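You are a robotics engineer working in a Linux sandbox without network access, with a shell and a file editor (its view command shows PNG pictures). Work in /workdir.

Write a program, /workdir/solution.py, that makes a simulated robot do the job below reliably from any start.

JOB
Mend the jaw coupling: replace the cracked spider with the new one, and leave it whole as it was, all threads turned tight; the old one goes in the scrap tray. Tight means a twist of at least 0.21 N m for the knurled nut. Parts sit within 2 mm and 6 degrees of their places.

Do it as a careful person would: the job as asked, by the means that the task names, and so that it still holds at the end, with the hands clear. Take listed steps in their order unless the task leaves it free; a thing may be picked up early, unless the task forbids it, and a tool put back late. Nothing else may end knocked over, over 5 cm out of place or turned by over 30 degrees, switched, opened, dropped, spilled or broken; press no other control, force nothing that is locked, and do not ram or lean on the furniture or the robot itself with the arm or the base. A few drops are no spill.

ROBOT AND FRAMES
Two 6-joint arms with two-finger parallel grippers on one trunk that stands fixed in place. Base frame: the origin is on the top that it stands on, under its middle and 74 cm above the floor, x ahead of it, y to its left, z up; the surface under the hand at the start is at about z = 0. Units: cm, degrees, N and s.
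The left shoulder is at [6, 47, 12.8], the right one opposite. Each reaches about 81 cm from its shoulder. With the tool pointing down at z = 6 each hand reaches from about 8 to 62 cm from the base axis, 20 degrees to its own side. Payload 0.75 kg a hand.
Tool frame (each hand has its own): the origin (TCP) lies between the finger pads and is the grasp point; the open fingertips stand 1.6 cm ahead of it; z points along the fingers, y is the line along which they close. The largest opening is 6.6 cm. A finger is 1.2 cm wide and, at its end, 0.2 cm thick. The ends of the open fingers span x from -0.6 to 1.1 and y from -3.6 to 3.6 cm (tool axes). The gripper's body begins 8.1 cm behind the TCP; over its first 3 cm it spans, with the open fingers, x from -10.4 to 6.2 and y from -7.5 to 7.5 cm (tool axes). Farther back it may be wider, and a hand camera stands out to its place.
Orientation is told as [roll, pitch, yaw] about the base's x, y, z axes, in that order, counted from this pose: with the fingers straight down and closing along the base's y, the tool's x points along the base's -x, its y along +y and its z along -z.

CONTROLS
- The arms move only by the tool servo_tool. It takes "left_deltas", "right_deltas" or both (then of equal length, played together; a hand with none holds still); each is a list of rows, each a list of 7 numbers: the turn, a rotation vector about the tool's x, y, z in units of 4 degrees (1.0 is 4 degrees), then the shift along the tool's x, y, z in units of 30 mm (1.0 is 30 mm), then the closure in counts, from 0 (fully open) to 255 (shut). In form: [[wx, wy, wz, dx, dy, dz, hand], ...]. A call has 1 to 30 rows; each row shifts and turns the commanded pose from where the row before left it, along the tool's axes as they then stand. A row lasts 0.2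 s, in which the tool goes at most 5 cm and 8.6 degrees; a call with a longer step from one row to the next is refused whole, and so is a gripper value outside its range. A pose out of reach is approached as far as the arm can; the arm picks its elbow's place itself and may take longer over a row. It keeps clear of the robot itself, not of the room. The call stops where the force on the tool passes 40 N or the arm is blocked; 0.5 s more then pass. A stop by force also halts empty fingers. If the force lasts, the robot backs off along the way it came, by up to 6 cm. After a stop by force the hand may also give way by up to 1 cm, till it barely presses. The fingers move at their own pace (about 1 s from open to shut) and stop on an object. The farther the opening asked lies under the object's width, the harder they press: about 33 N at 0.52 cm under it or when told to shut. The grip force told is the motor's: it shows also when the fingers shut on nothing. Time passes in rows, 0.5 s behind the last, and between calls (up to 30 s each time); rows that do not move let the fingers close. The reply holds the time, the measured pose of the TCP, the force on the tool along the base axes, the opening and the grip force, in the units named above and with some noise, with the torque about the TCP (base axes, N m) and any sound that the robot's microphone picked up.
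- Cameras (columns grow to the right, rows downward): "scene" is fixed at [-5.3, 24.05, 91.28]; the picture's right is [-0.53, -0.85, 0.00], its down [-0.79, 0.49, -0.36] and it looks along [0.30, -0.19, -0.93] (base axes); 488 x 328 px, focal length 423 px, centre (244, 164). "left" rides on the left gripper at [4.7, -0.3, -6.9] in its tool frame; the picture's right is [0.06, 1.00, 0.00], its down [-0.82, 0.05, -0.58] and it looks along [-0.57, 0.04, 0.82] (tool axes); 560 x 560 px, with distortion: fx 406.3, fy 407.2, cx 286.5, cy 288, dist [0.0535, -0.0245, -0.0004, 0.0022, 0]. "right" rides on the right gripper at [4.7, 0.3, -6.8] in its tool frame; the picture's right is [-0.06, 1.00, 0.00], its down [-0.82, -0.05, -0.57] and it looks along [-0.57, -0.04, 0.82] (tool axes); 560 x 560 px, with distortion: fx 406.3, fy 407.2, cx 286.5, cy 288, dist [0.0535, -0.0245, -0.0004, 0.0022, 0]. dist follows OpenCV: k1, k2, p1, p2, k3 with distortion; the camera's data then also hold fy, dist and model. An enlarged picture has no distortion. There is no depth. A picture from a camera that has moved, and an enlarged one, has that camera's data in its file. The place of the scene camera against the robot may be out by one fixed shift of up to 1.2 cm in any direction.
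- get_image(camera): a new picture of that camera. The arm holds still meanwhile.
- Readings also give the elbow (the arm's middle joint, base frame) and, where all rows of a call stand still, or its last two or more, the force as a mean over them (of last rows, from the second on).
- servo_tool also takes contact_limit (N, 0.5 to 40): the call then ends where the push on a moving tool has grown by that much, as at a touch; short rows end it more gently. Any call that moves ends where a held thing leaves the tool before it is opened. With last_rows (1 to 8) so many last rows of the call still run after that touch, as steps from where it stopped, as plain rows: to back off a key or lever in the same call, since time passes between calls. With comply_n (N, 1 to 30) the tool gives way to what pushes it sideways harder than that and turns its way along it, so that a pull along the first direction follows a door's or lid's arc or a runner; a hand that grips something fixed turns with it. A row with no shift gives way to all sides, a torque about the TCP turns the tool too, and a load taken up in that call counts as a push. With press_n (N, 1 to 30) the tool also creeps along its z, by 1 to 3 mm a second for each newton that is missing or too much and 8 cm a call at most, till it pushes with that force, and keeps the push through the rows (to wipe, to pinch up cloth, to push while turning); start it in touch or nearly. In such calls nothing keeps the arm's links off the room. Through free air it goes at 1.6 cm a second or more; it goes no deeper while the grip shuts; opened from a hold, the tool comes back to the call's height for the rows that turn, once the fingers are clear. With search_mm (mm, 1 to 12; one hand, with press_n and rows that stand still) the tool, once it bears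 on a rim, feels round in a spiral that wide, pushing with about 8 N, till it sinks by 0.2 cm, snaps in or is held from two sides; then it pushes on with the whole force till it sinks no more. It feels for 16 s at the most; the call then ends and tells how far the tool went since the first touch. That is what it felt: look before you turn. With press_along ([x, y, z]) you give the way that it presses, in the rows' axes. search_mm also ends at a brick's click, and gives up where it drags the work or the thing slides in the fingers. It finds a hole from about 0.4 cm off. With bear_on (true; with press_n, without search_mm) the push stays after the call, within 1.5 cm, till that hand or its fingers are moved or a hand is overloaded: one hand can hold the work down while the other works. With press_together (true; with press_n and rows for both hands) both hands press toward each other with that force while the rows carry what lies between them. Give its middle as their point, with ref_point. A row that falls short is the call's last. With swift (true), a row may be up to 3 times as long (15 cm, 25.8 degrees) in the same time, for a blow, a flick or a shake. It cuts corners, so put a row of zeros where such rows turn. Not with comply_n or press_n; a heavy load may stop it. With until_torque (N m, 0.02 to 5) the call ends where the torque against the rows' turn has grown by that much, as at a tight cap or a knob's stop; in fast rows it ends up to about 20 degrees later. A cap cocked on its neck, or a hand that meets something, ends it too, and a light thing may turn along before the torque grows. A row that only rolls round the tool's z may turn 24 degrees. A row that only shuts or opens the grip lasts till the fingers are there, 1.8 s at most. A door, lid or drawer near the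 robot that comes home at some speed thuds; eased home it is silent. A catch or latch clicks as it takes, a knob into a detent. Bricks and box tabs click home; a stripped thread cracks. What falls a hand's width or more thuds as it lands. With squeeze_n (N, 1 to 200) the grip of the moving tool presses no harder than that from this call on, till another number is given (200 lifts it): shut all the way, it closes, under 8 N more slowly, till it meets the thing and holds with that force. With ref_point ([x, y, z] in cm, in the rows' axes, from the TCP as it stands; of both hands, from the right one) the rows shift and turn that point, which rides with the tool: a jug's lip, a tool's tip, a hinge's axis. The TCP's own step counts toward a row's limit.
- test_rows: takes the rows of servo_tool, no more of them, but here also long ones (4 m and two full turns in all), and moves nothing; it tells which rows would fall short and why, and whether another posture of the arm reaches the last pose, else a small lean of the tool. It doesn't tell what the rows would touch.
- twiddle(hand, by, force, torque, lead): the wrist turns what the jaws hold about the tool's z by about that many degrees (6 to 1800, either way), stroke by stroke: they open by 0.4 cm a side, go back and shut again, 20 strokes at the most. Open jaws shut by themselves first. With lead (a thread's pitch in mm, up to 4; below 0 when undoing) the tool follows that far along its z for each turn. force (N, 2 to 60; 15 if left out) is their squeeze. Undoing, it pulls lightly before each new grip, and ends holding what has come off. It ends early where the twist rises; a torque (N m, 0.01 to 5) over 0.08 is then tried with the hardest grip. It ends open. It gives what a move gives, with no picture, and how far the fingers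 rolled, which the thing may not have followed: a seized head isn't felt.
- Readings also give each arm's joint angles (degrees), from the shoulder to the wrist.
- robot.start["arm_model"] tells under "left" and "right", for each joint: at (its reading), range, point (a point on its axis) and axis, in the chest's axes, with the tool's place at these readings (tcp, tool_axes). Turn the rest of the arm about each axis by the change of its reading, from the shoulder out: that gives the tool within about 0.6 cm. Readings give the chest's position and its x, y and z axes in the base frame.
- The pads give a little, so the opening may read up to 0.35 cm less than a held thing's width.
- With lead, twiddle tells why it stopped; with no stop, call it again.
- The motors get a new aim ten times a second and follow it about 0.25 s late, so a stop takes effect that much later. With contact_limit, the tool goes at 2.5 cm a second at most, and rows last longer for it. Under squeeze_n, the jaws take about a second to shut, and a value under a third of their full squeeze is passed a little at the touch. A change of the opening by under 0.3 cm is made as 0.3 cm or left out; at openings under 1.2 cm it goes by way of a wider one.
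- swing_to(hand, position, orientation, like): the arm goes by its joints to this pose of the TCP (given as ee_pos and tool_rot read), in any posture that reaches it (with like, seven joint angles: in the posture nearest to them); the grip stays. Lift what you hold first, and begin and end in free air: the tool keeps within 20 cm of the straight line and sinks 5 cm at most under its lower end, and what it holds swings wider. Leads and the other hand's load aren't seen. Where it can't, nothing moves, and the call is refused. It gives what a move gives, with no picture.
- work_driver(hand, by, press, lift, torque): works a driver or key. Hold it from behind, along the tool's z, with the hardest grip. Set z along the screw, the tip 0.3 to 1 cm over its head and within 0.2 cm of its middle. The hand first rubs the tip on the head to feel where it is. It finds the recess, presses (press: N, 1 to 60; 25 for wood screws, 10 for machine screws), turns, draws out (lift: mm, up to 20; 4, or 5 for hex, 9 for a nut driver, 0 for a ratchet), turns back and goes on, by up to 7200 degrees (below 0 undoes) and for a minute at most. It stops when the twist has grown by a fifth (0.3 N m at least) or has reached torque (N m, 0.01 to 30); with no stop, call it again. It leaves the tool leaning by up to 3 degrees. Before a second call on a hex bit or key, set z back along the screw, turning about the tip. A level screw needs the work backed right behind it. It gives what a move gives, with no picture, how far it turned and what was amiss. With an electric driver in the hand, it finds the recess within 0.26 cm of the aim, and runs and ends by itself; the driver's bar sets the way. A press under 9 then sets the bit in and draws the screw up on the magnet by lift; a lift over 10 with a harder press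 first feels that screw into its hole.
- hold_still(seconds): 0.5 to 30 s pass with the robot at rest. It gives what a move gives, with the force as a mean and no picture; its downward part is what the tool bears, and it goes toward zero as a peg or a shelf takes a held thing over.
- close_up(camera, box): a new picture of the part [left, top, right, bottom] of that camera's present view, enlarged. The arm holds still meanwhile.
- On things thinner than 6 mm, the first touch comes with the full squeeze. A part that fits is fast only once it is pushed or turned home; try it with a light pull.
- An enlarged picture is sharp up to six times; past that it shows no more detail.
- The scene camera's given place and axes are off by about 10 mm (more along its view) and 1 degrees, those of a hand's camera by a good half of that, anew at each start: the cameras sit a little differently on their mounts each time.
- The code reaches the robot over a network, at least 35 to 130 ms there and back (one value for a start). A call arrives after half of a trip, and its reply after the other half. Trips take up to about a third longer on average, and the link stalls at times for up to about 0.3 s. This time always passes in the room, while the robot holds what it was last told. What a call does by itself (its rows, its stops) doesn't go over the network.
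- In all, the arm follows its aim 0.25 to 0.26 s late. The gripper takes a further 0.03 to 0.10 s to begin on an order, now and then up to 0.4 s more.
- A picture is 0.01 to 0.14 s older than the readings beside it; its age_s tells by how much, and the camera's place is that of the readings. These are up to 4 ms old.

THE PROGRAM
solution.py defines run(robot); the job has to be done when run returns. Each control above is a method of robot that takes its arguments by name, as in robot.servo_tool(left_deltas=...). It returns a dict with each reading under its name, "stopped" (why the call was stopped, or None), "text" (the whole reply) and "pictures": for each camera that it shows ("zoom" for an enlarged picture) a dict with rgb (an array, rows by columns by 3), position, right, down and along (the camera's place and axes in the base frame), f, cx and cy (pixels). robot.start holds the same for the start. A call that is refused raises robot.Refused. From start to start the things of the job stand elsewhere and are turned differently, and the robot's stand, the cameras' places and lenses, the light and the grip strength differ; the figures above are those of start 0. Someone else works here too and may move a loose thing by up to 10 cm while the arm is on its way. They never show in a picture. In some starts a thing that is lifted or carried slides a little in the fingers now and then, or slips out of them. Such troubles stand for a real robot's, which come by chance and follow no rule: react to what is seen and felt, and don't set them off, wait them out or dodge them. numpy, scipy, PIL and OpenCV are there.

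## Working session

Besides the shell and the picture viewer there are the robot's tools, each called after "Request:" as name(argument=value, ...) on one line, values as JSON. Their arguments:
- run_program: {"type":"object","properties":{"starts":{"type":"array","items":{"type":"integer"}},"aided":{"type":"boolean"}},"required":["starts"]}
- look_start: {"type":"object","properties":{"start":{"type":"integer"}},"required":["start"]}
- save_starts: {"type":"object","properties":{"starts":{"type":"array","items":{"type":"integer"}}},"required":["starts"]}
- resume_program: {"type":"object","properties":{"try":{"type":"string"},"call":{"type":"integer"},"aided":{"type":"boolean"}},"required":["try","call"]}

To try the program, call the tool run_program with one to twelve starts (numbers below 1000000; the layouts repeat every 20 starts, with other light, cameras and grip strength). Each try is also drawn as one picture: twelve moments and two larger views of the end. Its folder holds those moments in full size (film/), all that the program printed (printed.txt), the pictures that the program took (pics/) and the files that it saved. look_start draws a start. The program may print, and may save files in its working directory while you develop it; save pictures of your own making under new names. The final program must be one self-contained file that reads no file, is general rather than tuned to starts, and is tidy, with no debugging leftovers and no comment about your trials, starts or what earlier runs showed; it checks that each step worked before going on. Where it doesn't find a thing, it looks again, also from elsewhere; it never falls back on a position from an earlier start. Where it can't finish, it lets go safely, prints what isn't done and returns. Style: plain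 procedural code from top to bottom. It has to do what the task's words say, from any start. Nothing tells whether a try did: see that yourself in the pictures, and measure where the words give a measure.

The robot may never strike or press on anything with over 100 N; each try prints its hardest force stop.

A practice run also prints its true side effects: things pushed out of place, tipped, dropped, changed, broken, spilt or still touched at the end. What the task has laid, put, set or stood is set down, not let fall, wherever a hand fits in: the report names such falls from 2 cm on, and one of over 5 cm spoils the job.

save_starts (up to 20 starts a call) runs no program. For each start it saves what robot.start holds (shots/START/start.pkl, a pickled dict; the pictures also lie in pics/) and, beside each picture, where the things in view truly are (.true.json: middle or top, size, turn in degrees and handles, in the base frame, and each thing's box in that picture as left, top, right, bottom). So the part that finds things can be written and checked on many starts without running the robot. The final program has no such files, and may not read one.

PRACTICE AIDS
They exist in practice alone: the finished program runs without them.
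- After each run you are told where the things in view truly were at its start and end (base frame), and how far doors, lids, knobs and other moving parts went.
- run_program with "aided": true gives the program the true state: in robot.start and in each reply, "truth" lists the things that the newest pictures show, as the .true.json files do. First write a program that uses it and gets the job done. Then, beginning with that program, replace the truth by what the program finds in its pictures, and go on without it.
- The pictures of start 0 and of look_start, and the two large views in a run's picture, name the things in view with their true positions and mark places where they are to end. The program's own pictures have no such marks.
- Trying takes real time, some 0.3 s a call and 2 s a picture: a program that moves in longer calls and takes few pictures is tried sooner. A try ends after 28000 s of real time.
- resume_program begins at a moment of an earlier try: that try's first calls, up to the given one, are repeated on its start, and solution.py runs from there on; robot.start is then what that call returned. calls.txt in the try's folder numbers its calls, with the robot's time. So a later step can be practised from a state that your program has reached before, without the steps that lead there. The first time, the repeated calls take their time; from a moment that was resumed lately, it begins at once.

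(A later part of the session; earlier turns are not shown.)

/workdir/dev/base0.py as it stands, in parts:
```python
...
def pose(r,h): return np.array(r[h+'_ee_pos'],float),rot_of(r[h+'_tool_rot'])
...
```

View /workdir/pics/t2.png

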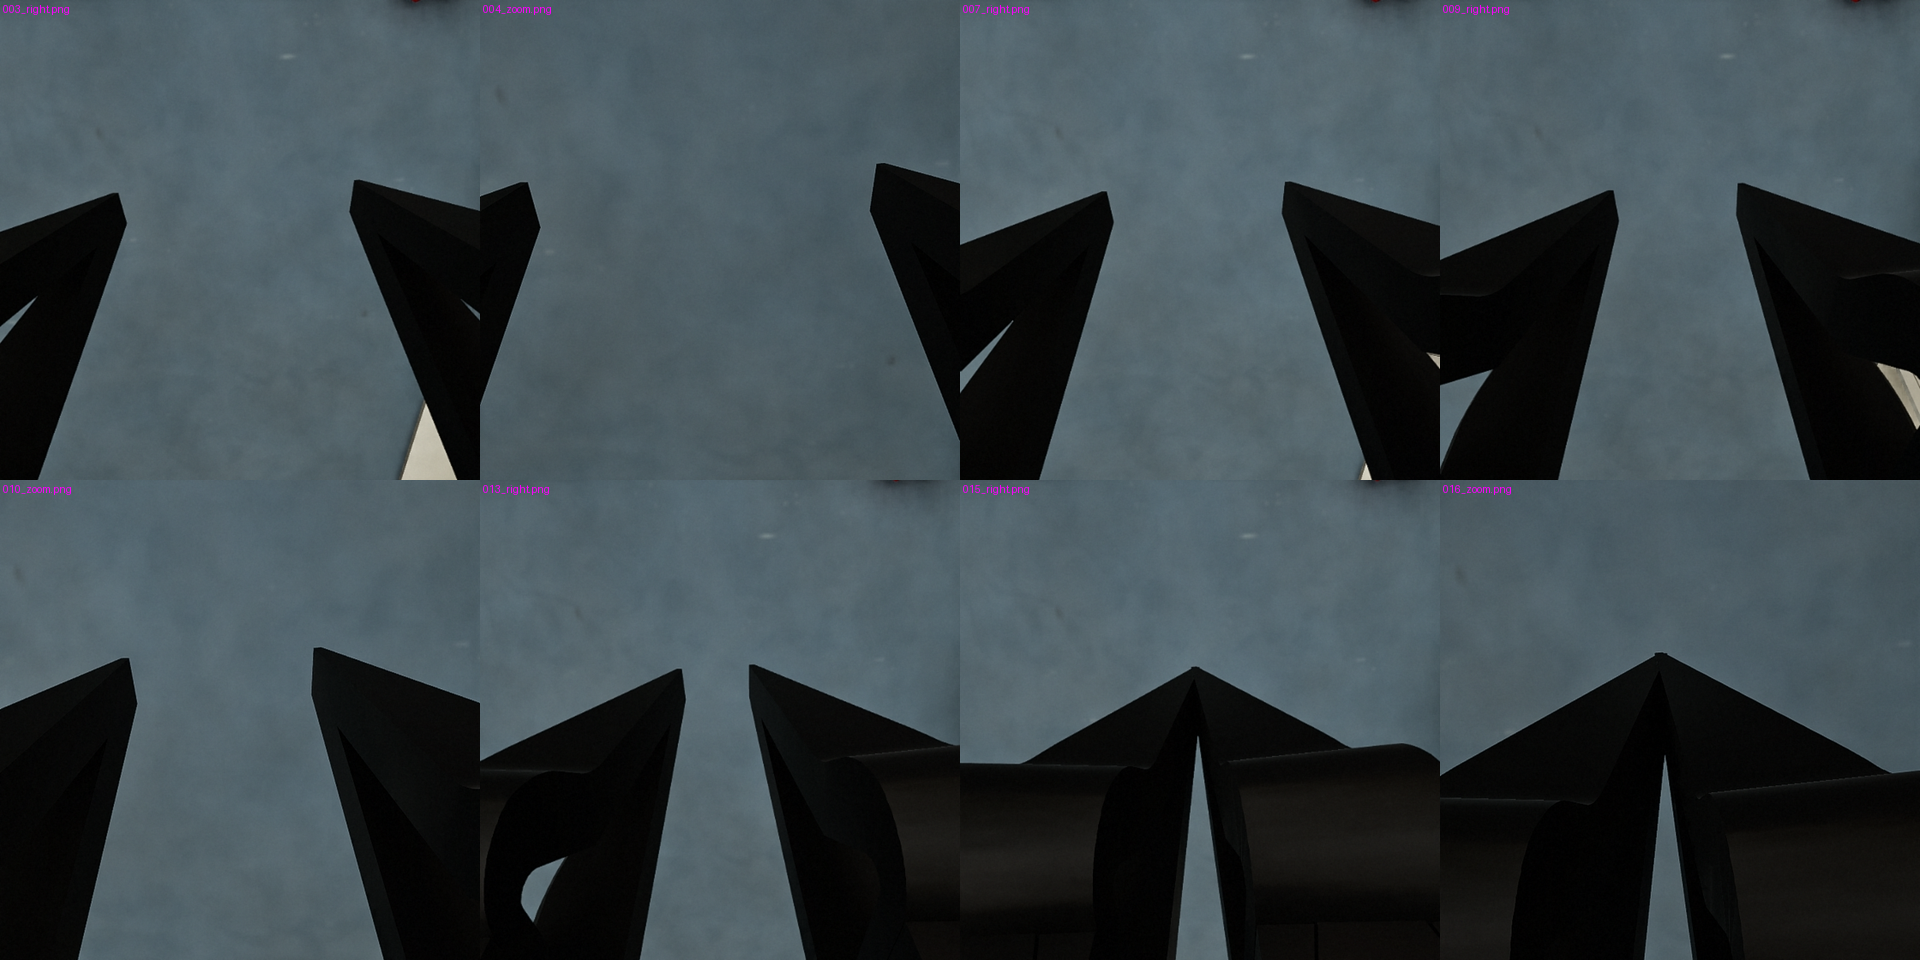

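View /workdir/pics/t.png

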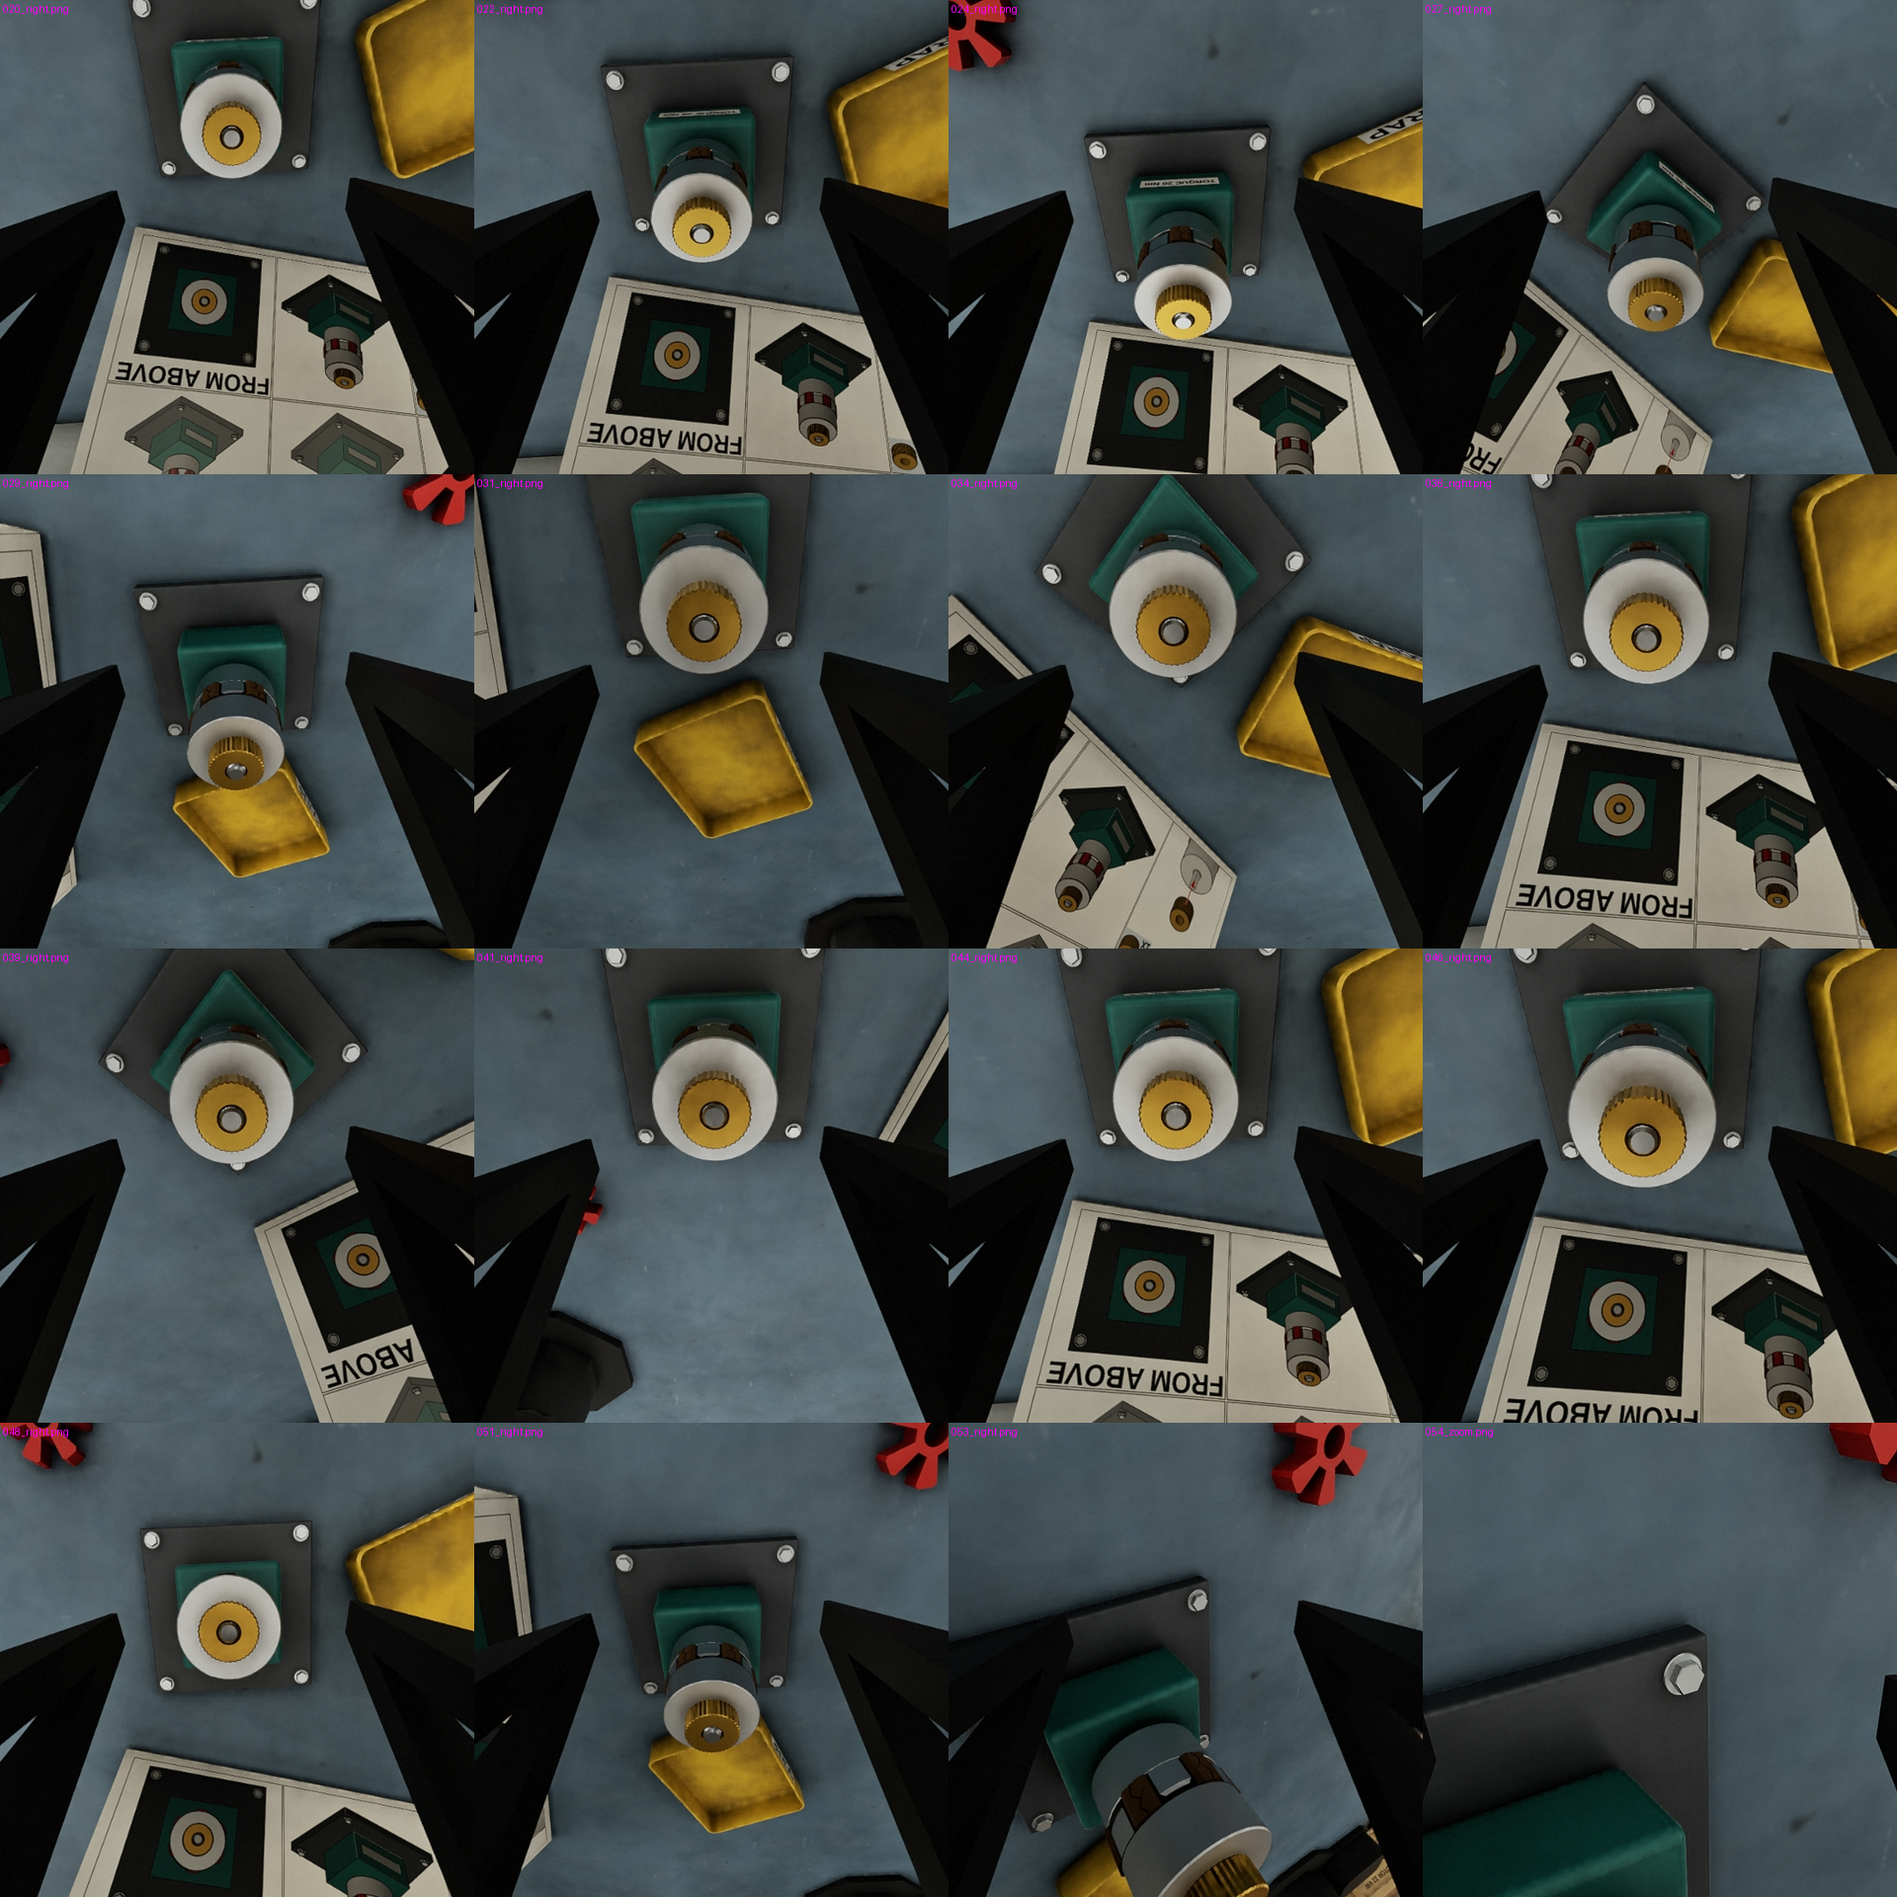

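```bash
cd /workdir; cat > dev/vis0.py <<'EOF'
import numpy as np, cv2, pickle
from scipy.spatial.transform import Rotation as Rot
from scipy.ndimage import map_coordinates
from scipy.optimize import least_squares
exec(open('/workdir/dev/base0.py').read())
def T(R=np.eye(3),p=(0,0,0)):
    M=np.eye(4);M[:3,:3]=R;M[:3,3]=p;return M
def app(M,P): return np.asarray(P)@M[:3,:3].T+M[:3,3]
def inv(M): return T(M[:3,:3].T,-M[:3,:3].T@M[:3,3])
def cam_T(pic):
    R=np.column_stack([pic['right'],pic['down'],pic['along']]);u,_,vt=np.linalg.svd(R)
    return T(u@vt,pic['position'])
def proj(pic,Pc):
    Pc=np.atleast_2d(Pc);x,y=Pc[:,0]/Pc[:,2],Pc[:,1]/Pc[:,2]
    if 'dist' in pic:
        k1,k2,p1,p2,k3=pic['dist'];r2=x*x+y*y;s=1+r2*(k1+r2*(k2+r2*k3))
        x,y=x*s+2*p1*x*y+p2*(r2+2*x*x),y*s+p1*(r2+2*y*y)+2*p2*x*y
    return np.column_stack([pic['f']*x+pic['cx']-0.5,pic.get('fy',pic['f'])*y+pic['cy']-0.5])
def rays(pic,uv):
    uv=np.atleast_2d(uv).astype(float)+0.5
    K=np.array([[pic['f'],0,pic['cx']],[0,pic.get('fy',pic['f']),pic['cy']],[0,0,1]])
    xy=cv2.undistortPoints(uv[:,None],K,np.array(pic.get('dist',np.zeros(5)),float))[:,0]
    return np.column_stack([xy,np.ones(len(xy))])
def to_plane(pic,C,uv,z):
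    d=rays(pic,uv)@C[:3,:3].T;return C[:3,3]+d*((z-C[2,3])/d[:,2])[:,None]
def vec2T(v): return T(Rot.from_rotvec(v[:3]).as_matrix(),v[3:6])
def T2vec(M): return np.r_[Rot.from_matrix(M[:3,:3]).as_rotvec(),M[:3,3]]
EOF
cat > dev/ba1.py <<'EOF'
exec(open('/workdir/dev/vis0.py').read())
rec=[r for r in pickle.load(open('/workdir/runs/006_start6/rec.pkl','rb')) if r['tag']=='view']
for k in (1,2,4,12):
    pic=rec[k]['pic'];C=cam_T(pic);g=pic['rgb'].astype(float)
    m=((g.min(2)>140)&(g.max(2)-g.min(2)<30)).astype(np.uint8)
    n,l,st,ce=cv2.connectedComponentsWithStats(m)
    for i in range(1,n):
        if 50<st[i,4]<600 and 0.7<st[i,2]/st[i,3]<1.4: print(k,ce[i].round(1),st[i,4],to_plane(pic,C,ce[i],1.2).round(2))
for k in (1,12):
  g=rec[k]['pic']['rgb']
  print(k,[tuple(int(x) for x in g[v,u]) for u,v in [(100,60),(200,110),(230,150),(240,210),(250,280),(500,150)]])
EOF
python3 dev/ba1.py
```

```text
1 [361.9  84.9] 285 [[24.57 -5.73  1.2 ]]
1 [164.2  95.9] 254 [[ 24.47 -16.81   1.2 ]]
1 [352.4 259.1] 91 [[35.73 -5.84  1.2 ]]
1 [196.6 265.8] 108 [[ 35.7  -17.12   1.2 ]]
1 [268.1 277.9] 235 [[ 37.02 -12.     1.2 ]]
1 [363.8 454.3] 210 [[59.35 -3.97  1.2 ]]
1 [154.  503.6] 110 [[ 68.1 -28.2   1.2]]
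2 [365.  167.7] 243 [[24.46 -5.73  1.2 ]]
2 [175.1 177.7] 233 [[ 24.43 -16.75   1.2 ]]
2 [356.3 320.6] 79 [[35.79 -5.76  1.2 ]]
2 [203.5 327.2] 92 [[ 35.87 -17.13   1.2 ]]
2 [276.5 379.5] 214 [[ 41.77 -12.08   1.2 ]]
4 [ 6.6 78.6] 137 [[ 43.16 -20.17   1.2 ]]
4 [366.9 139.2] 281 [[ 24.5  -16.04   1.2 ]]
4 [173.6 149.8] 251 [[ 35.46 -16.17   1.2 ]]
12 [355.1 129.6] 254 [[24.37 -5.99  1.2 ]]
12 [178.3 137.8] 241 [[ 24.17 -16.89   1.2 ]]
12 [355.4 300.5] 147 [[35.25 -6.08  1.2 ]]
12 [195.9 308.7] 156 [[ 35.29 -17.13   1.2 ]]
1 [(75, 90, 97), (52, 52, 50), (33, 70, 61), (107, 113, 108), (192, 161, 62), (153, 114, 30)]
12 [(65, 77, 81), (63, 75, 80), (43, 44, 41), (177, 174, 167), (164, 161, 155), (147, 110, 32)]
```

```bash
cd /workdir; cat >> dev/vis0.py <<'EOF'
def channels(pic):
    if 'ch' not in pic:
        g=cv2.GaussianBlur(pic['rgb'].astype(np.float32),(0,0),0.7)
        r,gr,b=g[...,0],g[...,1],g[...,2];s=(r+gr+b)/3
        pic['ch']=dict(lum=s,green=gr-r,blue=b-r,yellow=r-b,red=r-gr,white=g.min(2))
    return pic['ch']
def find_edges(pic,uv,nrm,chan,sign,reach):
    t=np.arange(-reach-1,reach+1.01,0.5)
    P=uv[:,None,:]+t[None,:,None]*nrm[:,None,:]
    v=map_coordinates(channels(pic)[chan],[P[...,1],P[...,0]],order=1,mode='nearest')
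    d=(v[:,:-4]-v[:,4:]);t=t[2:-2]
    d=np.abs(d) if sign==0 else d*sign
    k=np.clip(d.argmax(1),1,len(t)-2);i=np.arange(len(uv))
    a,b,c=d[i,k-1],d[i,k],d[i,k+1]
    off=t[k]+0.5*np.clip(0.5*(a-c)/np.minimum(a-2*b+c,-1e-6),-1,1)
    H,W=pic['rgb'].shape[:2]
    ok=(uv[:,0]>3)&(uv[:,0]<W-4)&(uv[:,1]>3)&(uv[:,1]<H-4)&(b>=a)&(b>=c)
    return off,b*ok
def circle(r,z,n=60,c=(0,0)):
    a=np.arange(n)*2*np.pi/n;N=np.column_stack([np.cos(a),np.sin(a),0*a])
    return N*r+[c[0],c[1],z],np.column_stack([-N[:,1],N[:,0],0*a]),N
def segment(p,q,out,n=20):
    p,q=np.array(p,float),np.array(q,float);t=(np.arange(n)+.5)/n
    return p+t[:,None]*(q-p),np.tile((q-p)/np.linalg.norm(q-p),(n,1)),np.tile(np.array(out,float),(n,1))
def normals(pic,M,P,Tn,N):
    uv=proj(pic,app(M,P));d=proj(pic,app(M,P+0.01*Tn))-uv;o=proj(pic,app(M,P+0.01*N))-uv
    n=np.column_stack([d[:,1],-d[:,0]]);n/=np.linalg.norm(n,axis=1)[:,None]+1e-12
    return uv,n*np.where((n*o).sum(1)<0,-1,1)[:,None]
EOF
cat > dev/ba2.py <<'EOF'
exec(open('/workdir/dev/vis0.py').read())
rec=[r for r in pickle.load(open('/workdir/runs/006_start6/rec.pkl','rb')) if r['tag']=='view']
c=np.array([29,-10,0.])
names='a zp b zg rh rn zn bx rb zb'.split()
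g0=np.array([6.5,0.8,3.5,4.8,2.6,1.42,12.3,5.5,0.62,0.95])
def hidden(cam,P,r,z0,z1):
    h=np.zeros(len(P),bool)
    for z in np.linspace(z0,z1,8):
        t=(z-cam[2])/(P[:,2]-cam[2]+1e-9);Q=cam+t[:,None]*(P-cam)
        h|=(t<0.999)&(t>0)&(np.hypot(Q[:,0],Q[:,1])<r)
    return h
def hidbox(cam,P,r,z0,z1):
    h=np.zeros(len(P),bool)
    for z in np.linspace(z0,z1,8):
        t=(z-cam[2])/(P[:,2]-cam[2]+1e-9);Q=cam+t[:,None]*(P-cam)
        h|=(t<0.999)&(t>0)&(np.abs(Q[:,:2]).max(1)<r)
    return h
def model(g,cam):
    a,zp,b,zg,rh,rn,zn,bx,rb,zb=g;E=[]
    for n in ([1,0],[0,1],[-1,0],[0,-1]):
        n=np.array(n+[0.]);t=np.array([-n[1],n[0],0])
        z=0 if cam@n>6.5 else zp
        E.append((segment(a*n-5.8*t+[0,0,z],a*n+5.8*t+[0,0,z],n,24),'lum',-1,'plate'))
        z=zp if cam@n>3.5 else zg
        if z==zg: E.append((segment(b*n-2.9*t+[0,0,z],b*n+2.9*t+[0,0,z],n,16),'green',1,'block'))
        E.append((circle(rb,zb,16,bx*(n+t)),'lum',1,'bolt'))
    E.append((circle(rh,11.1),'white',1,'hub'))
    E.append((circle(rn,zn),'yellow',1,'nut'))
    return E
def visible(pic,cam,P,name,uv):
    v=np.ones(len(P),bool)
    if name in('plate','bolt','block'): v&=~hidden(cam,P,2.9,5,11.1)&~hidden(cam,P,1.6,11.1,12.3)
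    if name in('plate','bolt'): v&=~hidbox(cam,P,3.7,1.2,4.8)
    if name=='hub': v&=~hidden(cam,P,1.6,11.2,12.3)
    if name=='nut': v&=(P[:,:2]*(cam[:2]-P[:,:2])).sum(1)<0
    dark=cv2.dilate(cv2.morphologyEx((channels(pic)['lum']<24).astype(np.uint8),cv2.MORPH_OPEN,np.ones((9,9))),np.ones((13,13)))
    v&=map_coordinates(dark,[uv[:,1],uv[:,0]],order=0,mode='nearest')==0
    return v
def measure(pic,M,g,reach):
    cam=inv(M)[:3,3];out=[]
    for (P,Tn,N),ch,sg,name in model(g,cam):
        uv,n=normals(pic,M,P,Tn,N)
        off,s=find_edges(pic,uv,n,ch,sg,reach)
        out.append((uv+off[:,None]*n,n,(s>4)&visible(pic,cam,P,name,uv),name))
    return cam,out
def resid(pic,M,g,meas):
    cam,out=meas
    return np.concatenate([((proj(pic,app(M,e[0][0]))-q)*n).sum(1)[ok] for e,(q,n,ok,_) in zip(model(g,cam),out)])
Ms=[]
for r in rec:
    pic=r['pic'];C=cam_T(pic);C[:3,3]-=c+[1.0,-1.3,0]
    best=None
    for dx in (-.6,0,.6):
      for dy in (-.6,0,.6):
        M=inv(T(p=[dx,dy,0])@C)
        for reach in (25,15,8,4):
            me=measure(pic,M,g0,reach)
            s=least_squares(lambda v:resid(pic,M@vec2T(v),g0,me),np.zeros(6),loss='soft_l1',f_scale=reach/6,max_nfev=8);M=M@vec2T(s.x)
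        sc=(np.abs(s.fun)<2).sum()
        if best is None or sc>best[0]: best=(sc,M)
    Ms.append(best[1])
g=g0.copy()
for reach in (8,5,3,3):
    me=[measure(r['pic'],M,g,reach) for r,M in zip(rec,Ms)]
    def f(v):
        gg=v[:len(g)]
        return np.concatenate([resid(r['pic'],M@vec2T(v[len(g)+6*i:len(g)+6*i+6]),gg,m) for i,(r,M,m) in enumerate(zip(rec,Ms,me))])
    s=least_squares(f,np.r_[g,np.zeros(6*len(rec))],loss='soft_l1',f_scale=0.5,max_nfev=6)
    g=s.x[:len(g)];Ms=[M@vec2T(s.x[len(g)+6*i:len(g)+6*i+6]) for i,M in enumerate(Ms)]
    print(dict(zip(names,g.round(3).tolist())),np.median(np.abs(s.fun)))
ims=[]
for r,M,m in zip(rec,Ms,me):
    C=T(p=c)@inv(M);Cr=cam_T(r['pic'])
    print(np.round(r['r']['right_tool_rot']),(C[:3,3]-Cr[:3,3]).round(2),np.degrees(Rot.from_matrix(C[:3,:3]@Cr[:3,:3].T).as_rotvec()).round(2))
    im=r['pic']['rgb'].copy()
    for e,(q,n,ok,_) in zip(model(g,m[0]),m[1]):
        for p,o in zip(proj(r['pic'],app(M,e[0][0])),ok):
            if o: cv2.circle(im,tuple(int(round(x)) for x in p),1,(255,0,255),-1)
    ims.append(im)
pickle.dump((g,Ms),open('/workdir/dev/ba2.pkl','wb'))
cv2.imwrite('/workdir/pics/t.png',np.hstack([ims[1],ims[6],ims[14]])[...,::-1])
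EOF
time python3 dev/ba2.py
```

```text
{'a': 6.487, 'zp': 0.793, 'b': 3.458, 'zg': 4.763, 'rh': 2.607, 'rn': 1.4, 'zn': 12.304, 'bx': 5.629, 'rb': 0.506, 'zb': 1.008} 0.35107008865240774
{'a': 6.481, 'zp': 0.801, 'b': 3.48, 'zg': 4.669, 'rh': 2.607, 'rn': 1.403, 'zn': 12.306, 'bx': 5.575, 'rb': 0.544, 'zb': 1.045} 0.3030981070606782
{'a': 6.477, 'zp': 0.801, 'b': 3.48, 'zg': 4.667, 'rh': 2.608, 'rn': 1.403, 'zn': 12.306, 'bx': 5.559, 'rb': 0.563, 'zb': 1.042} 0.2603646633934428
{'a': 6.624, 'zp': 0.666, 'b': 3.626, 'zg': 4.197, 'rh': 2.689, 'rn': 1.446, 'zn': 12.339, 'bx': 5.675, 'rb': 0.594, 'zb': 0.913} 0.19132458784411613
[-0.  0.  0.] [-0.42  0.03  0.94] [2.5  1.66 1.2 ]
[-1.  0.  0.] [-0.46  0.07  0.94] [2.45 1.92 1.07]
[-1.  0.  0.] [-0.44  0.13  1.04] [2.32 2.3  0.88]
[-0.  0. 45.] [-0.44 -0.    0.88] [1.34 2.29 0.86]
[ 0.  0. 90.] [-0.31 -0.16  0.76] [0.67 1.3  0.9 ]
[ 0.  0. 90.] [-0.25 -0.24  0.62] [1.05 1.52 1.07]
[-0.  0. 45.] [-0.37 -0.1   0.76] [1.69 1.99 1.01]
[ 0. -0.  0.] [-0.44  0.07  0.9 ] [2.46 1.68 1.03]
[  0.  -0. -45.] [-0.31  0.22  1.  ] [2.83 0.94 1.04]
[  0.  -0. -90.] [-0.09  0.3   0.97] [2.54 0.27 1.03]
[-0.  0. -0.] [-0.44  0.09  0.91] [2.5  1.67 1.02]
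[ 0. -0. -0.] [-0.44  0.09  0.9 ] [2.5  1.71 0.91]
[-0. 20. -0.] [-0.19  0.01  0.99] [3.01 1.36 0.64]
[ 0.  0. 90.] [-0.3  -0.13  0.76] [0.59 1.27 0.9 ]
[30.  0. 90.] [ 0.13 -0.23  0.69] [1.27 0.72 0.75]
real	0m31.549s
user	0m32.541s
sys	0m0.211s
```

View /workdir/pics/t.png

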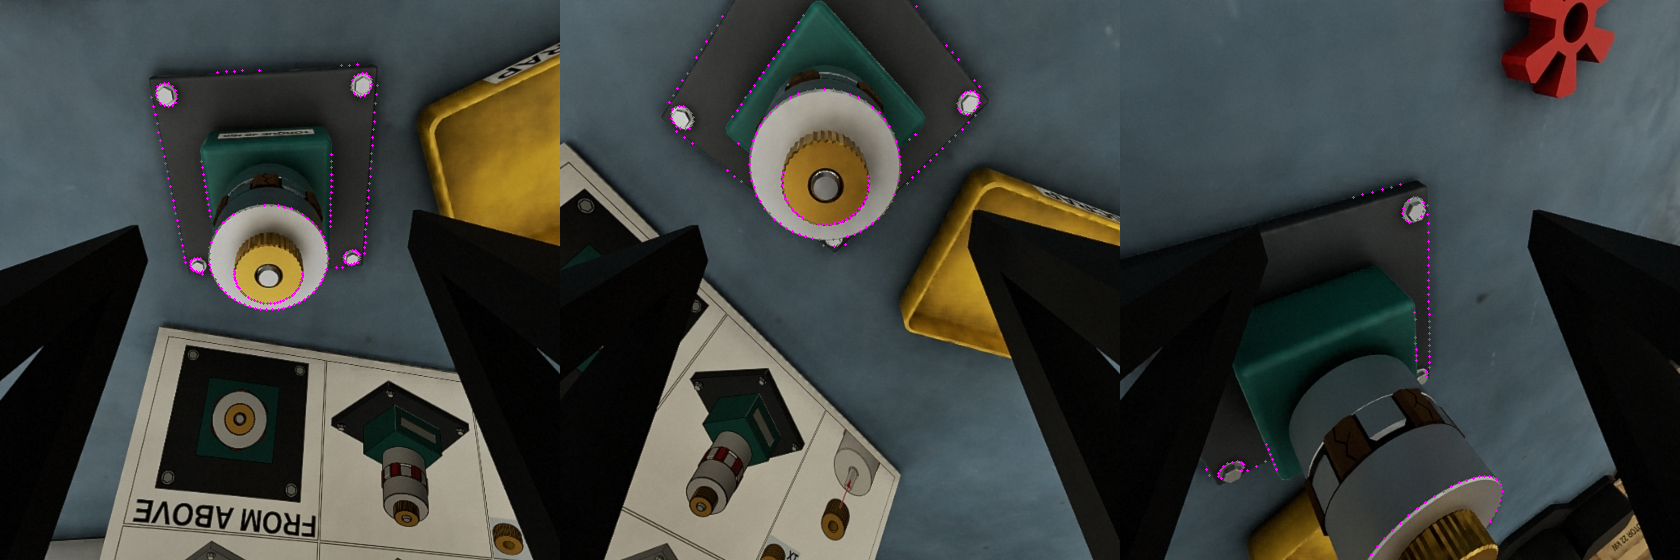

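```bash
cd /workdir; cat > dev/ba3.py <<'EOF'
src=open('/workdir/dev/ba2.py').read()
exec(src[:src.index('Ms=[]')])
g,Ms=pickle.load(open('/workdir/dev/ba2.pkl','rb'))
X=[]
for r in rec:
    p,R=pose(r['r'],'right');X.append(inv(T(R,p))@cam_T(r['pic']))
print(np.array([x[:3,3] for x in X]).round(3).tolist())
Xn=X[0]
Cr=[T(p=-c)@cam_T(r['pic']) for r in rec]
e=np.zeros(12);n=len(g)
for reach in (3,3,3):
    me=[measure(r['pic'],M,g,reach) for r,M in zip(rec,Ms)]
    def f(v):
        gg=v[:n];E=vec2T(v[n:n+6]);D=vec2T(v[n+6:n+12]);out=[]
        for i,(r,M,m) in enumerate(zip(rec,Ms,me)):
            Mi=M@vec2T(v[n+12+6*i:n+18+6*i])
            out.append(resid(r['pic'],Mi,gg,m))
            d=T2vec(Mi@E@Cr[i]@D)
            out.append(np.r_[np.degrees(d[:3])/0.3,d[3:]/0.04]*(0.3 if i in(12,14) else 1))
        return np.concatenate(out)
    s=least_squares(f,np.r_[g,e,np.zeros(6*len(rec))],loss='soft_l1',f_scale=0.5,max_nfev=15,x_scale='jac')
    g=s.x[:n];e=s.x[n:n+12];Ms=[M@vec2T(s.x[n+12+6*i:n+18+6*i]) for i,M in enumerate(Ms)]
    print(dict(zip(names,g.round(3).tolist())),np.median(np.abs(s.fun)))
E=vec2T(e[:6]);D=vec2T(e[6:])
print('E',np.degrees(e[:3]).round(2),e[3:6].round(2));print('D',np.degrees(e[6:9]).round(2),e[9:].round(2))
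print('cam in tool',(Xn@D).round(3))
for i,M in enumerate(Ms):
    d=T2vec(M@E@Cr[i]@D);print(np.degrees(d[:3]).round(2),d[3:].round(2))
pickle.dump((g,Ms,Xn@D),open('/workdir/dev/ba3.pkl','wb'))
EOF
time python3 dev/ba3.py
cat > dev/fing1.py <<'EOF'
exec(open('/workdir/dev/vis0.py').read())
rec=[r for r in pickle.load(open('/workdir/runs/006_start6/rec.pkl','rb')) if r['tag'].startswith('fing')]
for r in rec:
    pic=r['pic'];lum=channels(pic)['lum'];m=(cv2.resize(lum,None,fx=4,fy=4,interpolation=cv2.INTER_CUBIC)<50).astype(np.uint8)
    cs,_=cv2.findContours(m,cv2.RETR_EXTERNAL,cv2.CHAIN_APPROX_NONE)
    print(r['tag'],r['r']['right_opening'],pic['f'],pic['cx'],pic['cy'])
    for cc in cs:
        if cv2.contourArea(cc)>50000: print('   ',((cv2.approxPolyDP(cc,4,True)[:,0]+0.5)/4-0.5).round(1).tolist()[:14])
EOF
python3 dev/fing1.py
```

```text
[[4.692, 0.274, -6.863], [4.664, 0.306, -6.908], [4.732, 0.266, -6.876], [4.724, 0.274, -6.869], [4.731, 0.277, -6.859], [4.724, 0.294, -6.863], [4.727, 0.282, -6.863], [4.707, 0.266, -6.858], [4.703, 0.28, -6.868], [4.663, 0.288, -6.844], [4.686, 0.246, -6.846], [4.689, 0.234, -6.848], [4.713, 0.277, -6.878], [4.747, 0.29, -6.904], [4.71, 0.279, -6.878]]
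{'a': 6.622, 'zp': 0.689, 'b': 3.628, 'zg': 4.205, 'rh': 2.692, 'rn': 1.447, 'zn': 12.34, 'bx': 5.677, 'rb': 0.596, 'zb': 0.918} 0.19783021632136513
{'a': 6.669, 'zp': 0.65, 'b': 3.655, 'zg': 4.176, 'rh': 2.718, 'rn': 1.461, 'zn': 12.351, 'bx': 5.716, 'rb': 0.599, 'zb': 0.885} 0.1891925196223751
{'a': 6.67, 'zp': 0.644, 'b': 3.655, 'zg': 4.174, 'rh': 2.718, 'rn': 1.461, 'zn': 12.351, 'bx': 5.717, 'rb': 0.6, 'zb': 0.884} 0.18909203028714425
E [ 1.53  0.77 -0.4 ] [-0.52  0.69  0.17]
D [ 0.9   1.44 -0.71] [ 0.02  0.2  -0.89]
cam in tool [[-0.036 -0.827 -0.562  5.039]
 [ 0.999 -0.037 -0.009  0.313]
 [-0.013 -0.562  0.827 -7.702]
 [ 0.     0.     0.     1.   ]]
[-0.   -0.23  0.09] [-0.05 -0.01  0.05]
[-0.26 -0.08  0.02] [0.   0.07 0.  ]
[-0.49  0.14 -0.05] [ 0.02  0.1  -0.  ]
[-0.17 -0.06 -0.16] [-0.02 -0.01  0.09]
[0.21 0.26 0.07] [-0.01 -0.1   0.15]
[0.41 0.02 0.07] [-0.01  0.03 -0.08]
[ 0.16 -0.14 -0.1 ] [ 0.01 -0.02 -0.07]
[ 0.01 -0.08 -0.05] [ 0.    0.   -0.02]
[-0.08  0.03  0.04] [ 0.01 -0.02 -0.  ]
[-0.08  0.24  0.21] [-0.01  0.01  0.  ]
[ 0.   -0.11 -0.05] [-0.01  0.01 -0.01]
[-0.01 -0.05 -0.15] [ 0.05  0.   -0.07]
[ 0.26 -0.24 -0.05] [-0.02  0.04  0.08]
[0.16 0.31 0.07] [ 0.   -0.11  0.16]
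[ 0.32  0.96 -0.04] [0.04 0.06 0.33]
fing0 6.6 406.3 286.5 288.0
    [[136.9, 224.9], [127.1, 226.1], [-0.4, 270.1], [-0.4, 379.9], [38.4, 348.1], [41.1, 347.4], [-0.4, 399.4], [-0.4, 559.4], [43.9, 558.9], [146.9, 262.6], [146.9, 257.6]]
    [[413.9, 209.9], [412.1, 213.9], [407.6, 247.6], [494.1, 465.1], [500.1, 476.1], [533.1, 559.1], [559.4, 559.4], [559.4, 372.6], [542.1, 353.6], [545.9, 354.9], [559.4, 364.9], [559.4, 245.6], [422.1, 210.1]]
fingz0 6.6 605.0 275.7 305.8
    [[54.6, 212.4], [44.9, 212.9], [-0.4, 228.9], [-0.4, 469.1], [69.9, 265.1]]
    [[463.4, 190.6], [461.1, 197.6], [454.6, 246.1], [559.4, 512.6], [559.4, 213.6], [471.4, 189.9]]
fing60 4.99 406.3 286.5 288.0
    [[170.1, 223.4], [164.4, 223.4], [-0.4, 285.4], [-0.4, 432.4], [1.9, 431.6], [60.4, 373.6], [61.6, 374.1], [-0.4, 457.6], [-0.4, 559.4], [91.9, 559.4], [177.9, 262.6], [178.4, 256.9]]
    [[379.4, 212.1], [375.4, 249.1], [480.6, 559.4], [559.4, 559.4], [559.4, 429.9], [544.1, 411.6], [546.9, 410.9], [559.4, 413.1], [559.4, 262.9], [390.9, 213.1]]
fing120 3.5 406.3 286.5 288.0
    [[201.6, 222.1], [194.4, 222.1], [-0.4, 302.9], [-0.4, 448.6], [60.1, 431.4], [33.1, 474.1], [16.6, 505.4], [-0.4, 545.1], [-0.4, 559.4], [137.4, 559.4], [207.9, 258.9]]
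    [[347.4, 213.9], [346.1, 253.4], [431.1, 559.4], [559.4, 559.4], [559.4, 497.9], [556.4, 500.6], [554.1, 499.4], [535.6, 464.9], [522.4, 444.1], [509.1, 426.9], [508.4, 423.6], [512.6, 422.6], [546.9, 432.1], [559.4, 441.4]]
fingz120 3.5 605.0 275.7 305.8
    [[149.4, 207.6], [139.9, 208.1], [-0.4, 267.1], [-0.4, 559.4], [90.1, 559.4], [159.4, 261.1]]
    [[366.4, 195.6], [363.4, 251.1], [447.4, 559.4], [559.4, 559.4], [559.4, 259.9], [375.9, 195.4]]
fing180 1.89 406.3 286.5 288.0
    [[234.1, 220.1], [226.1, 221.4], [-0.4, 327.4], [-0.4, 559.4], [185.6, 559.4], [238.9, 259.6], [238.9, 250.6]]
    [[314.4, 215.4], [314.1, 253.9], [379.9, 559.4], [559.4, 559.4], [559.4, 309.1], [552.1, 309.1], [538.1, 304.6], [505.9, 290.1], [319.9, 215.1]]
fing255 0.0 406.3 286.5 288.0
    [[-0.4, 330.1], [-0.4, 559.4], [250.9, 559.4], [274.4, 315.9], [277.1, 298.6], [281.9, 325.4], [313.1, 559.4], [559.4, 559.4], [559.4, 327.1], [548.9, 319.1], [535.6, 312.1], [522.9, 308.1], [512.9, 307.1], [456.4, 312.6]]
fingz255 0.0 605.0 275.7 305.8
    [[-0.4, 344.9], [-0.4, 559.4], [237.4, 559.4], [261.9, 321.6], [264.9, 334.4], [294.6, 559.4], [559.4, 559.4], [559.4, 338.9], [526.6, 341.9], [515.9, 337.1], [475.9, 313.4], [280.4, 212.1], [263.6, 201.9], [250.9, 201.6]]
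real	0m29.253s
user	0m32.310s
sys	0m0.148s
```

```bash
cd /workdir; sed -i 's/        E.append((segment(a\*n-5.8/        if z>0: E.append((segment(a*n-5.8/' dev/ba2.py; sed -i "s/out.append(np.r_\[np.degrees(d\[:3\])\/0.3,d\[3:\]\/0.04\]\*(0.3 if i in(12,14) else 1))/out.append(np.r_[np.degrees(d[:3])\/0.5,d[3:]\/0.05]*(0.5 if i in(12,14) else 1))/" dev/ba3.py; time python3 dev/ba3.py | tail -n +2
```

```text
Traceback (most recent call last):
  File "/workdir/dev/ba3.py", line 21, in <module>
    s=least_squares(f,np.r_[g,e,np.zeros(6*len(rec))],loss='soft_l1',f_scale=0.5,max_nfev=15,x_scale='jac')
  File "/workdir/dev/ba3.py", line 17, in f
    out.append(resid(r['pic'],Mi,gg,m))
               ~~~~~^^^^^^^^^^^^^^^^^^
  File "<string>", line 48, in resid
ValueError: operands could not be broadcast together with shapes (16,2) (24,2) 

real	0m2.107s
user	0m2.249s
sys	0m0.144s
```

```bash
cd /workdir; sed -i 's/        if z>0: E.append/        if cam@n<=6.5: E.append/; s/if z==zg: E/if cam@n<=3.5: E/' dev/ba2.py;  time python3 dev/ba3.py | tail -n +2
```

```text
{'a': 6.627, 'zp': 0.679, 'b': 3.627, 'zg': 4.211, 'rh': 2.693, 'rn': 1.448, 'zn': 12.34, 'bx': 5.672, 'rb': 0.595, 'zb': 0.943} 0.1922024901149768
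{'a': 6.61, 'zp': 0.739, 'b': 3.621, 'zg': 4.243, 'rh': 2.693, 'rn': 1.447, 'zn': 12.339, 'bx': 5.66, 'rb': 0.594, 'zb': 0.996} 0.19038592361627743
{'a': 6.612, 'zp': 0.733, 'b': 3.621, 'zg': 4.241, 'rh': 2.693, 'rn': 1.447, 'zn': 12.339, 'bx': 5.66, 'rb': 0.594, 'zb': 0.995} 0.18886517954304177
E [ 1.26  0.55 -0.37] [-0.42  0.58  0.14]
D [ 1.04  1.6  -0.55] [ 0.02  0.18 -0.78]
cam in tool [[-3.600e-02 -8.280e-01 -5.600e-01  4.987e+00]
 [ 9.990e-01 -4.000e-02 -6.000e-03  3.090e-01]
 [-1.700e-02 -5.600e-01  8.290e-01 -7.607e+00]
 [ 0.000e+00  0.000e+00  0.000e+00  1.000e+00]]
[-0.08 -0.26  0.07] [-0.04  0.    0.02]
[-0.32 -0.12  0.01] [ 0.01  0.05 -0.01]
[-0.55  0.1  -0.06] [ 0.02  0.03 -0.01]
[ 0.02 -0.15 -0.23] [-0.03 -0.05  0.03]
[0.68 0.25 0.07] [-0.01 -0.09  0.04]
[0.82 0.01 0.06] [-0.    0.06 -0.1 ]
[ 0.32 -0.24 -0.17] [ 0.01 -0.   -0.09]
[-0.08 -0.11 -0.07] [ 0.01  0.   -0.02]
[-0.29  0.19  0.15] [ 0.01 -0.03  0.  ]
[-0.18  0.62  0.47] [-0.02  0.01  0.01]
[-0.08 -0.15 -0.07] [-0.01  0.01 -0.01]
[-0.09 -0.08 -0.17] [ 0.04 -0.   -0.03]
[ 0.17 -0.31  0.01] [-0.01  0.02  0.05]
[0.63 0.28 0.07] [ 0.   -0.11  0.04]
[0.72 0.87 0.07] [ 0.01 -0.01  0.23]
real	0m23.560s
user	0m25.712s
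sys	0m0.156s
```

```bash
cd /workdir; cat >> dev/vis0.py <<'EOF'
ARM=pickle.load(open('/workdir/shots/0/start.pkl','rb'))['arm_model']
def chain(m,q):
    M=np.eye(4);out=[]
    for i in (0,1,3,4,5,6):
        ax=np.array(m['axis'][i]);ax/=np.linalg.norm(ax);pt=np.array(m['point'][i])
        out.append((M[:3,:3]@ax,app(M,pt)+[0,0,12.8]))
        R=Rot.from_rotvec(ax*np.radians(q[i]-m['at'][i])).as_matrix();M=M@T(R,pt-R@pt)
    return out,T(p=[0,0,12.8])@M@T(np.array(m['tool_axes']).T,m['tcp'])
def offs(ch,dq):
    M=np.eye(4)
    for (ax,pt),d in zip(ch,dq):
        R=Rot.from_rotvec(ax*d).as_matrix();M=M@T(R,pt-R@pt)
    return M
EOF
cat > dev/ba4.py <<'EOF'
src=open('/workdir/dev/ba2.py').read()
exec(src[:src.index('Ms=[]')])
g,Ms,_=pickle.load(open('/workdir/dev/ba3.pkl','rb'))
X=[];CH=[]
for r in rec:
    p,R=pose(r['r'],'right');X.append(inv(T(R,p))@cam_T(r['pic']))
    ch,F=chain(ARM['right'],r['r']['right_joint angles']);CH.append(ch)
    print((F[:3,3]-p).round(2),end=' ')
Xn=T(Rot.from_matrix([x[:3,:3] for x in X]).mean().as_matrix(),np.mean([x[:3,3] for x in X],0));print(Xn.round(4))
Cr=[cam_T(r['pic']) for r in rec]
e=np.zeros(14);n=len(g)
def kin(i,e): 
    return T(p=-c)@offs(CH[i],e[:6]+np.array([0,e[12],e[13],0,0,0])*(np.hypot(*(CH[i][4][1]-CH[i][0][1])[:2])-43)/43)@Cr[i]@vec2T(e[6:12])
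for reach in (3,3):
    me=[measure(r['pic'],M,g,reach) for r,M in zip(rec,Ms)]
    def f(v):
        gg=v[:n];e=v[n:n+14];out=[np.degrees(e[[0,1,2,3,4,5,12,13]])/4]
        for i,(r,M,m) in enumerate(zip(rec,Ms,me)):
            Mi=M@vec2T(v[n+14+6*i:n+20+6*i])
            out.append(resid(r['pic'],Mi,gg,m))
            d=T2vec(Mi@kin(i,e))
            out.append(np.r_[np.degrees(d[:3])/0.2,d[3:]/0.05])
        return np.concatenate(out)
    s=least_squares(f,np.r_[g,e,np.zeros(6*len(rec))],loss='soft_l1',f_scale=0.5,max_nfev=15,x_scale='jac')
    g=s.x[:n];e=s.x[n:n+14];Ms=[M@vec2T(s.x[n+14+6*i:n+20+6*i]) for i,M in enumerate(Ms)]
    print(dict(zip(names,g.round(3).tolist())),np.median(np.abs(s.fun)))
D=vec2T(e[6:12])
print('dq',np.degrees(e[[0,1,2,3,4,5,12,13]]).round(2));print('D',np.degrees(e[6:9]).round(2),e[9:12].round(2))
print('cam in tool',(Xn@D).round(3).tolist())
for i,M in enumerate(Ms):
    d=T2vec(M@kin(i,e));print(np.degrees(d[:3]).round(2),d[3:].round(2))
pickle.dump((g,Ms,Xn@D),open('/workdir/dev/ba4.pkl','wb'))
pic=rec[0]['pic'];X=Xn@D
for nm,pts in (('A',[(6.6,(137.3,224.9),(413.5,209.7)),(3.5,(201.8,221.7),(347.4,213.6))]),('B',[(6.6,(147.4,260.5),(407.5,247.3)),(3.5,(208.1,257.8),(346.1,251.7))])):
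    def f(v): return np.concatenate([(proj(pic,app(inv(X),[[v[0],v[3]-w/2-v[1],v[2]],[v[0],v[3]+w/2+v[1],v[2]]]))-[l,r]).ravel() for w,l,r in pts])
    s=least_squares(f,[0,0,1.6,0]);print(nm,s.x.round(3),s.fun.round(1))
EOF
time python3 dev/ba4.py
```

```text
[0.03 0.   0.01] [0.02 0.04 0.06] [ 0.02 -0.03 -0.06] [ 0.01  0.01 -0.04] [ 0.02 -0.01 -0.04] [0.01 0.01 0.01] [-0.03 -0.   -0.02] [ 0.01 -0.03 -0.03] [-0.01 -0.03 -0.01] [ 0.01 -0.02 -0.02] [ 0.06 -0.    0.03] [ 0.03 -0.04  0.02] [ 0.02 -0.02  0.06] [ 0.   -0.01  0.01] [-0.01  0.01  0.  ] [[-6.0400e-02 -8.1680e-01 -5.7380e-01  4.7075e+00]
 [ 9.9820e-01 -4.9200e-02 -3.5100e-02  2.7560e-01]
 [ 4.0000e-04 -5.7490e-01  8.1820e-01 -6.8684e+00]
 [ 0.0000e+00  0.0000e+00  0.0000e+00  1.0000e+00]]
{'a': 6.613, 'zp': 0.73, 'b': 3.622, 'zg': 4.237, 'rh': 2.692, 'rn': 1.448, 'zn': 12.337, 'bx': 5.661, 'rb': 0.594, 'zb': 0.989} 0.19006038620301224
{'a': 6.575, 'zp': 0.802, 'b': 3.601, 'zg': 4.288, 'rh': 2.68, 'rn': 1.44, 'zn': 12.332, 'bx': 5.628, 'rb': 0.59, 'zb': 1.062} 0.18726942707576832
dq [-0.25 -0.63  0.55  1.63 -0.92  0.19 -0.15  1.06]
D [ 0.83  1.49 -0.92] [ 0.    0.11 -0.62]
cam in tool [[-0.032, -0.826, -0.563, 4.971], [0.999, -0.033, -0.008, 0.294], [-0.012, -0.563, 0.826, -7.44], [0.0, 0.0, 0.0, 1.0]]
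[ 0.06  0.   -0.05] [ 0.03 -0.02 -0.  ]
[-0.04 -0.02 -0.01] [0.01 0.   0.01]
[-0.11  0.03  0.01] [-0.03 -0.01  0.04]
[-0.24  0.02  0.02] [-0.03 -0.03  0.01]
[-0.11 -0.03 -0.01] [-0.04  0.    0.  ]
[0.2  0.04 0.03] [-0.    0.03 -0.03]
[ 0.06 -0.03 -0.06] [ 0.02 -0.02 -0.04]
[ 0.04  0.01 -0.02] [ 0.01  0.01 -0.  ]
[0.03 0.02 0.01] [ 0.01 -0.02  0.  ]
[0.04 0.12 0.09] [-0.02  0.02  0.02]
[ 0.04 -0.03 -0.02] [-0.    0.01  0.01]
[ 0.01 -0.04 -0.02] [0.   0.02 0.01]
[ 0.17 -0.12 -0.  ] [ 0.05  0.   -0.02]
[-0.16 -0.03 -0.01] [-0.03 -0.01 -0.01]
[-0.2   0.05  0.06] [0.02 0.01 0.  ]
A [ 0.87  -0.007  1.55  -0.005] [-0.3 -2.7 -0.1  2.7  0.2 -1.5  0.3  1.4]
B [-0.18   0.015  1.629  0.003] [-0.1 -1.8  0.1  2.5 -0.  -1.   0.   0.3]
real	0m23.981s
user	0m26.123s
sys	0m0.164s
```

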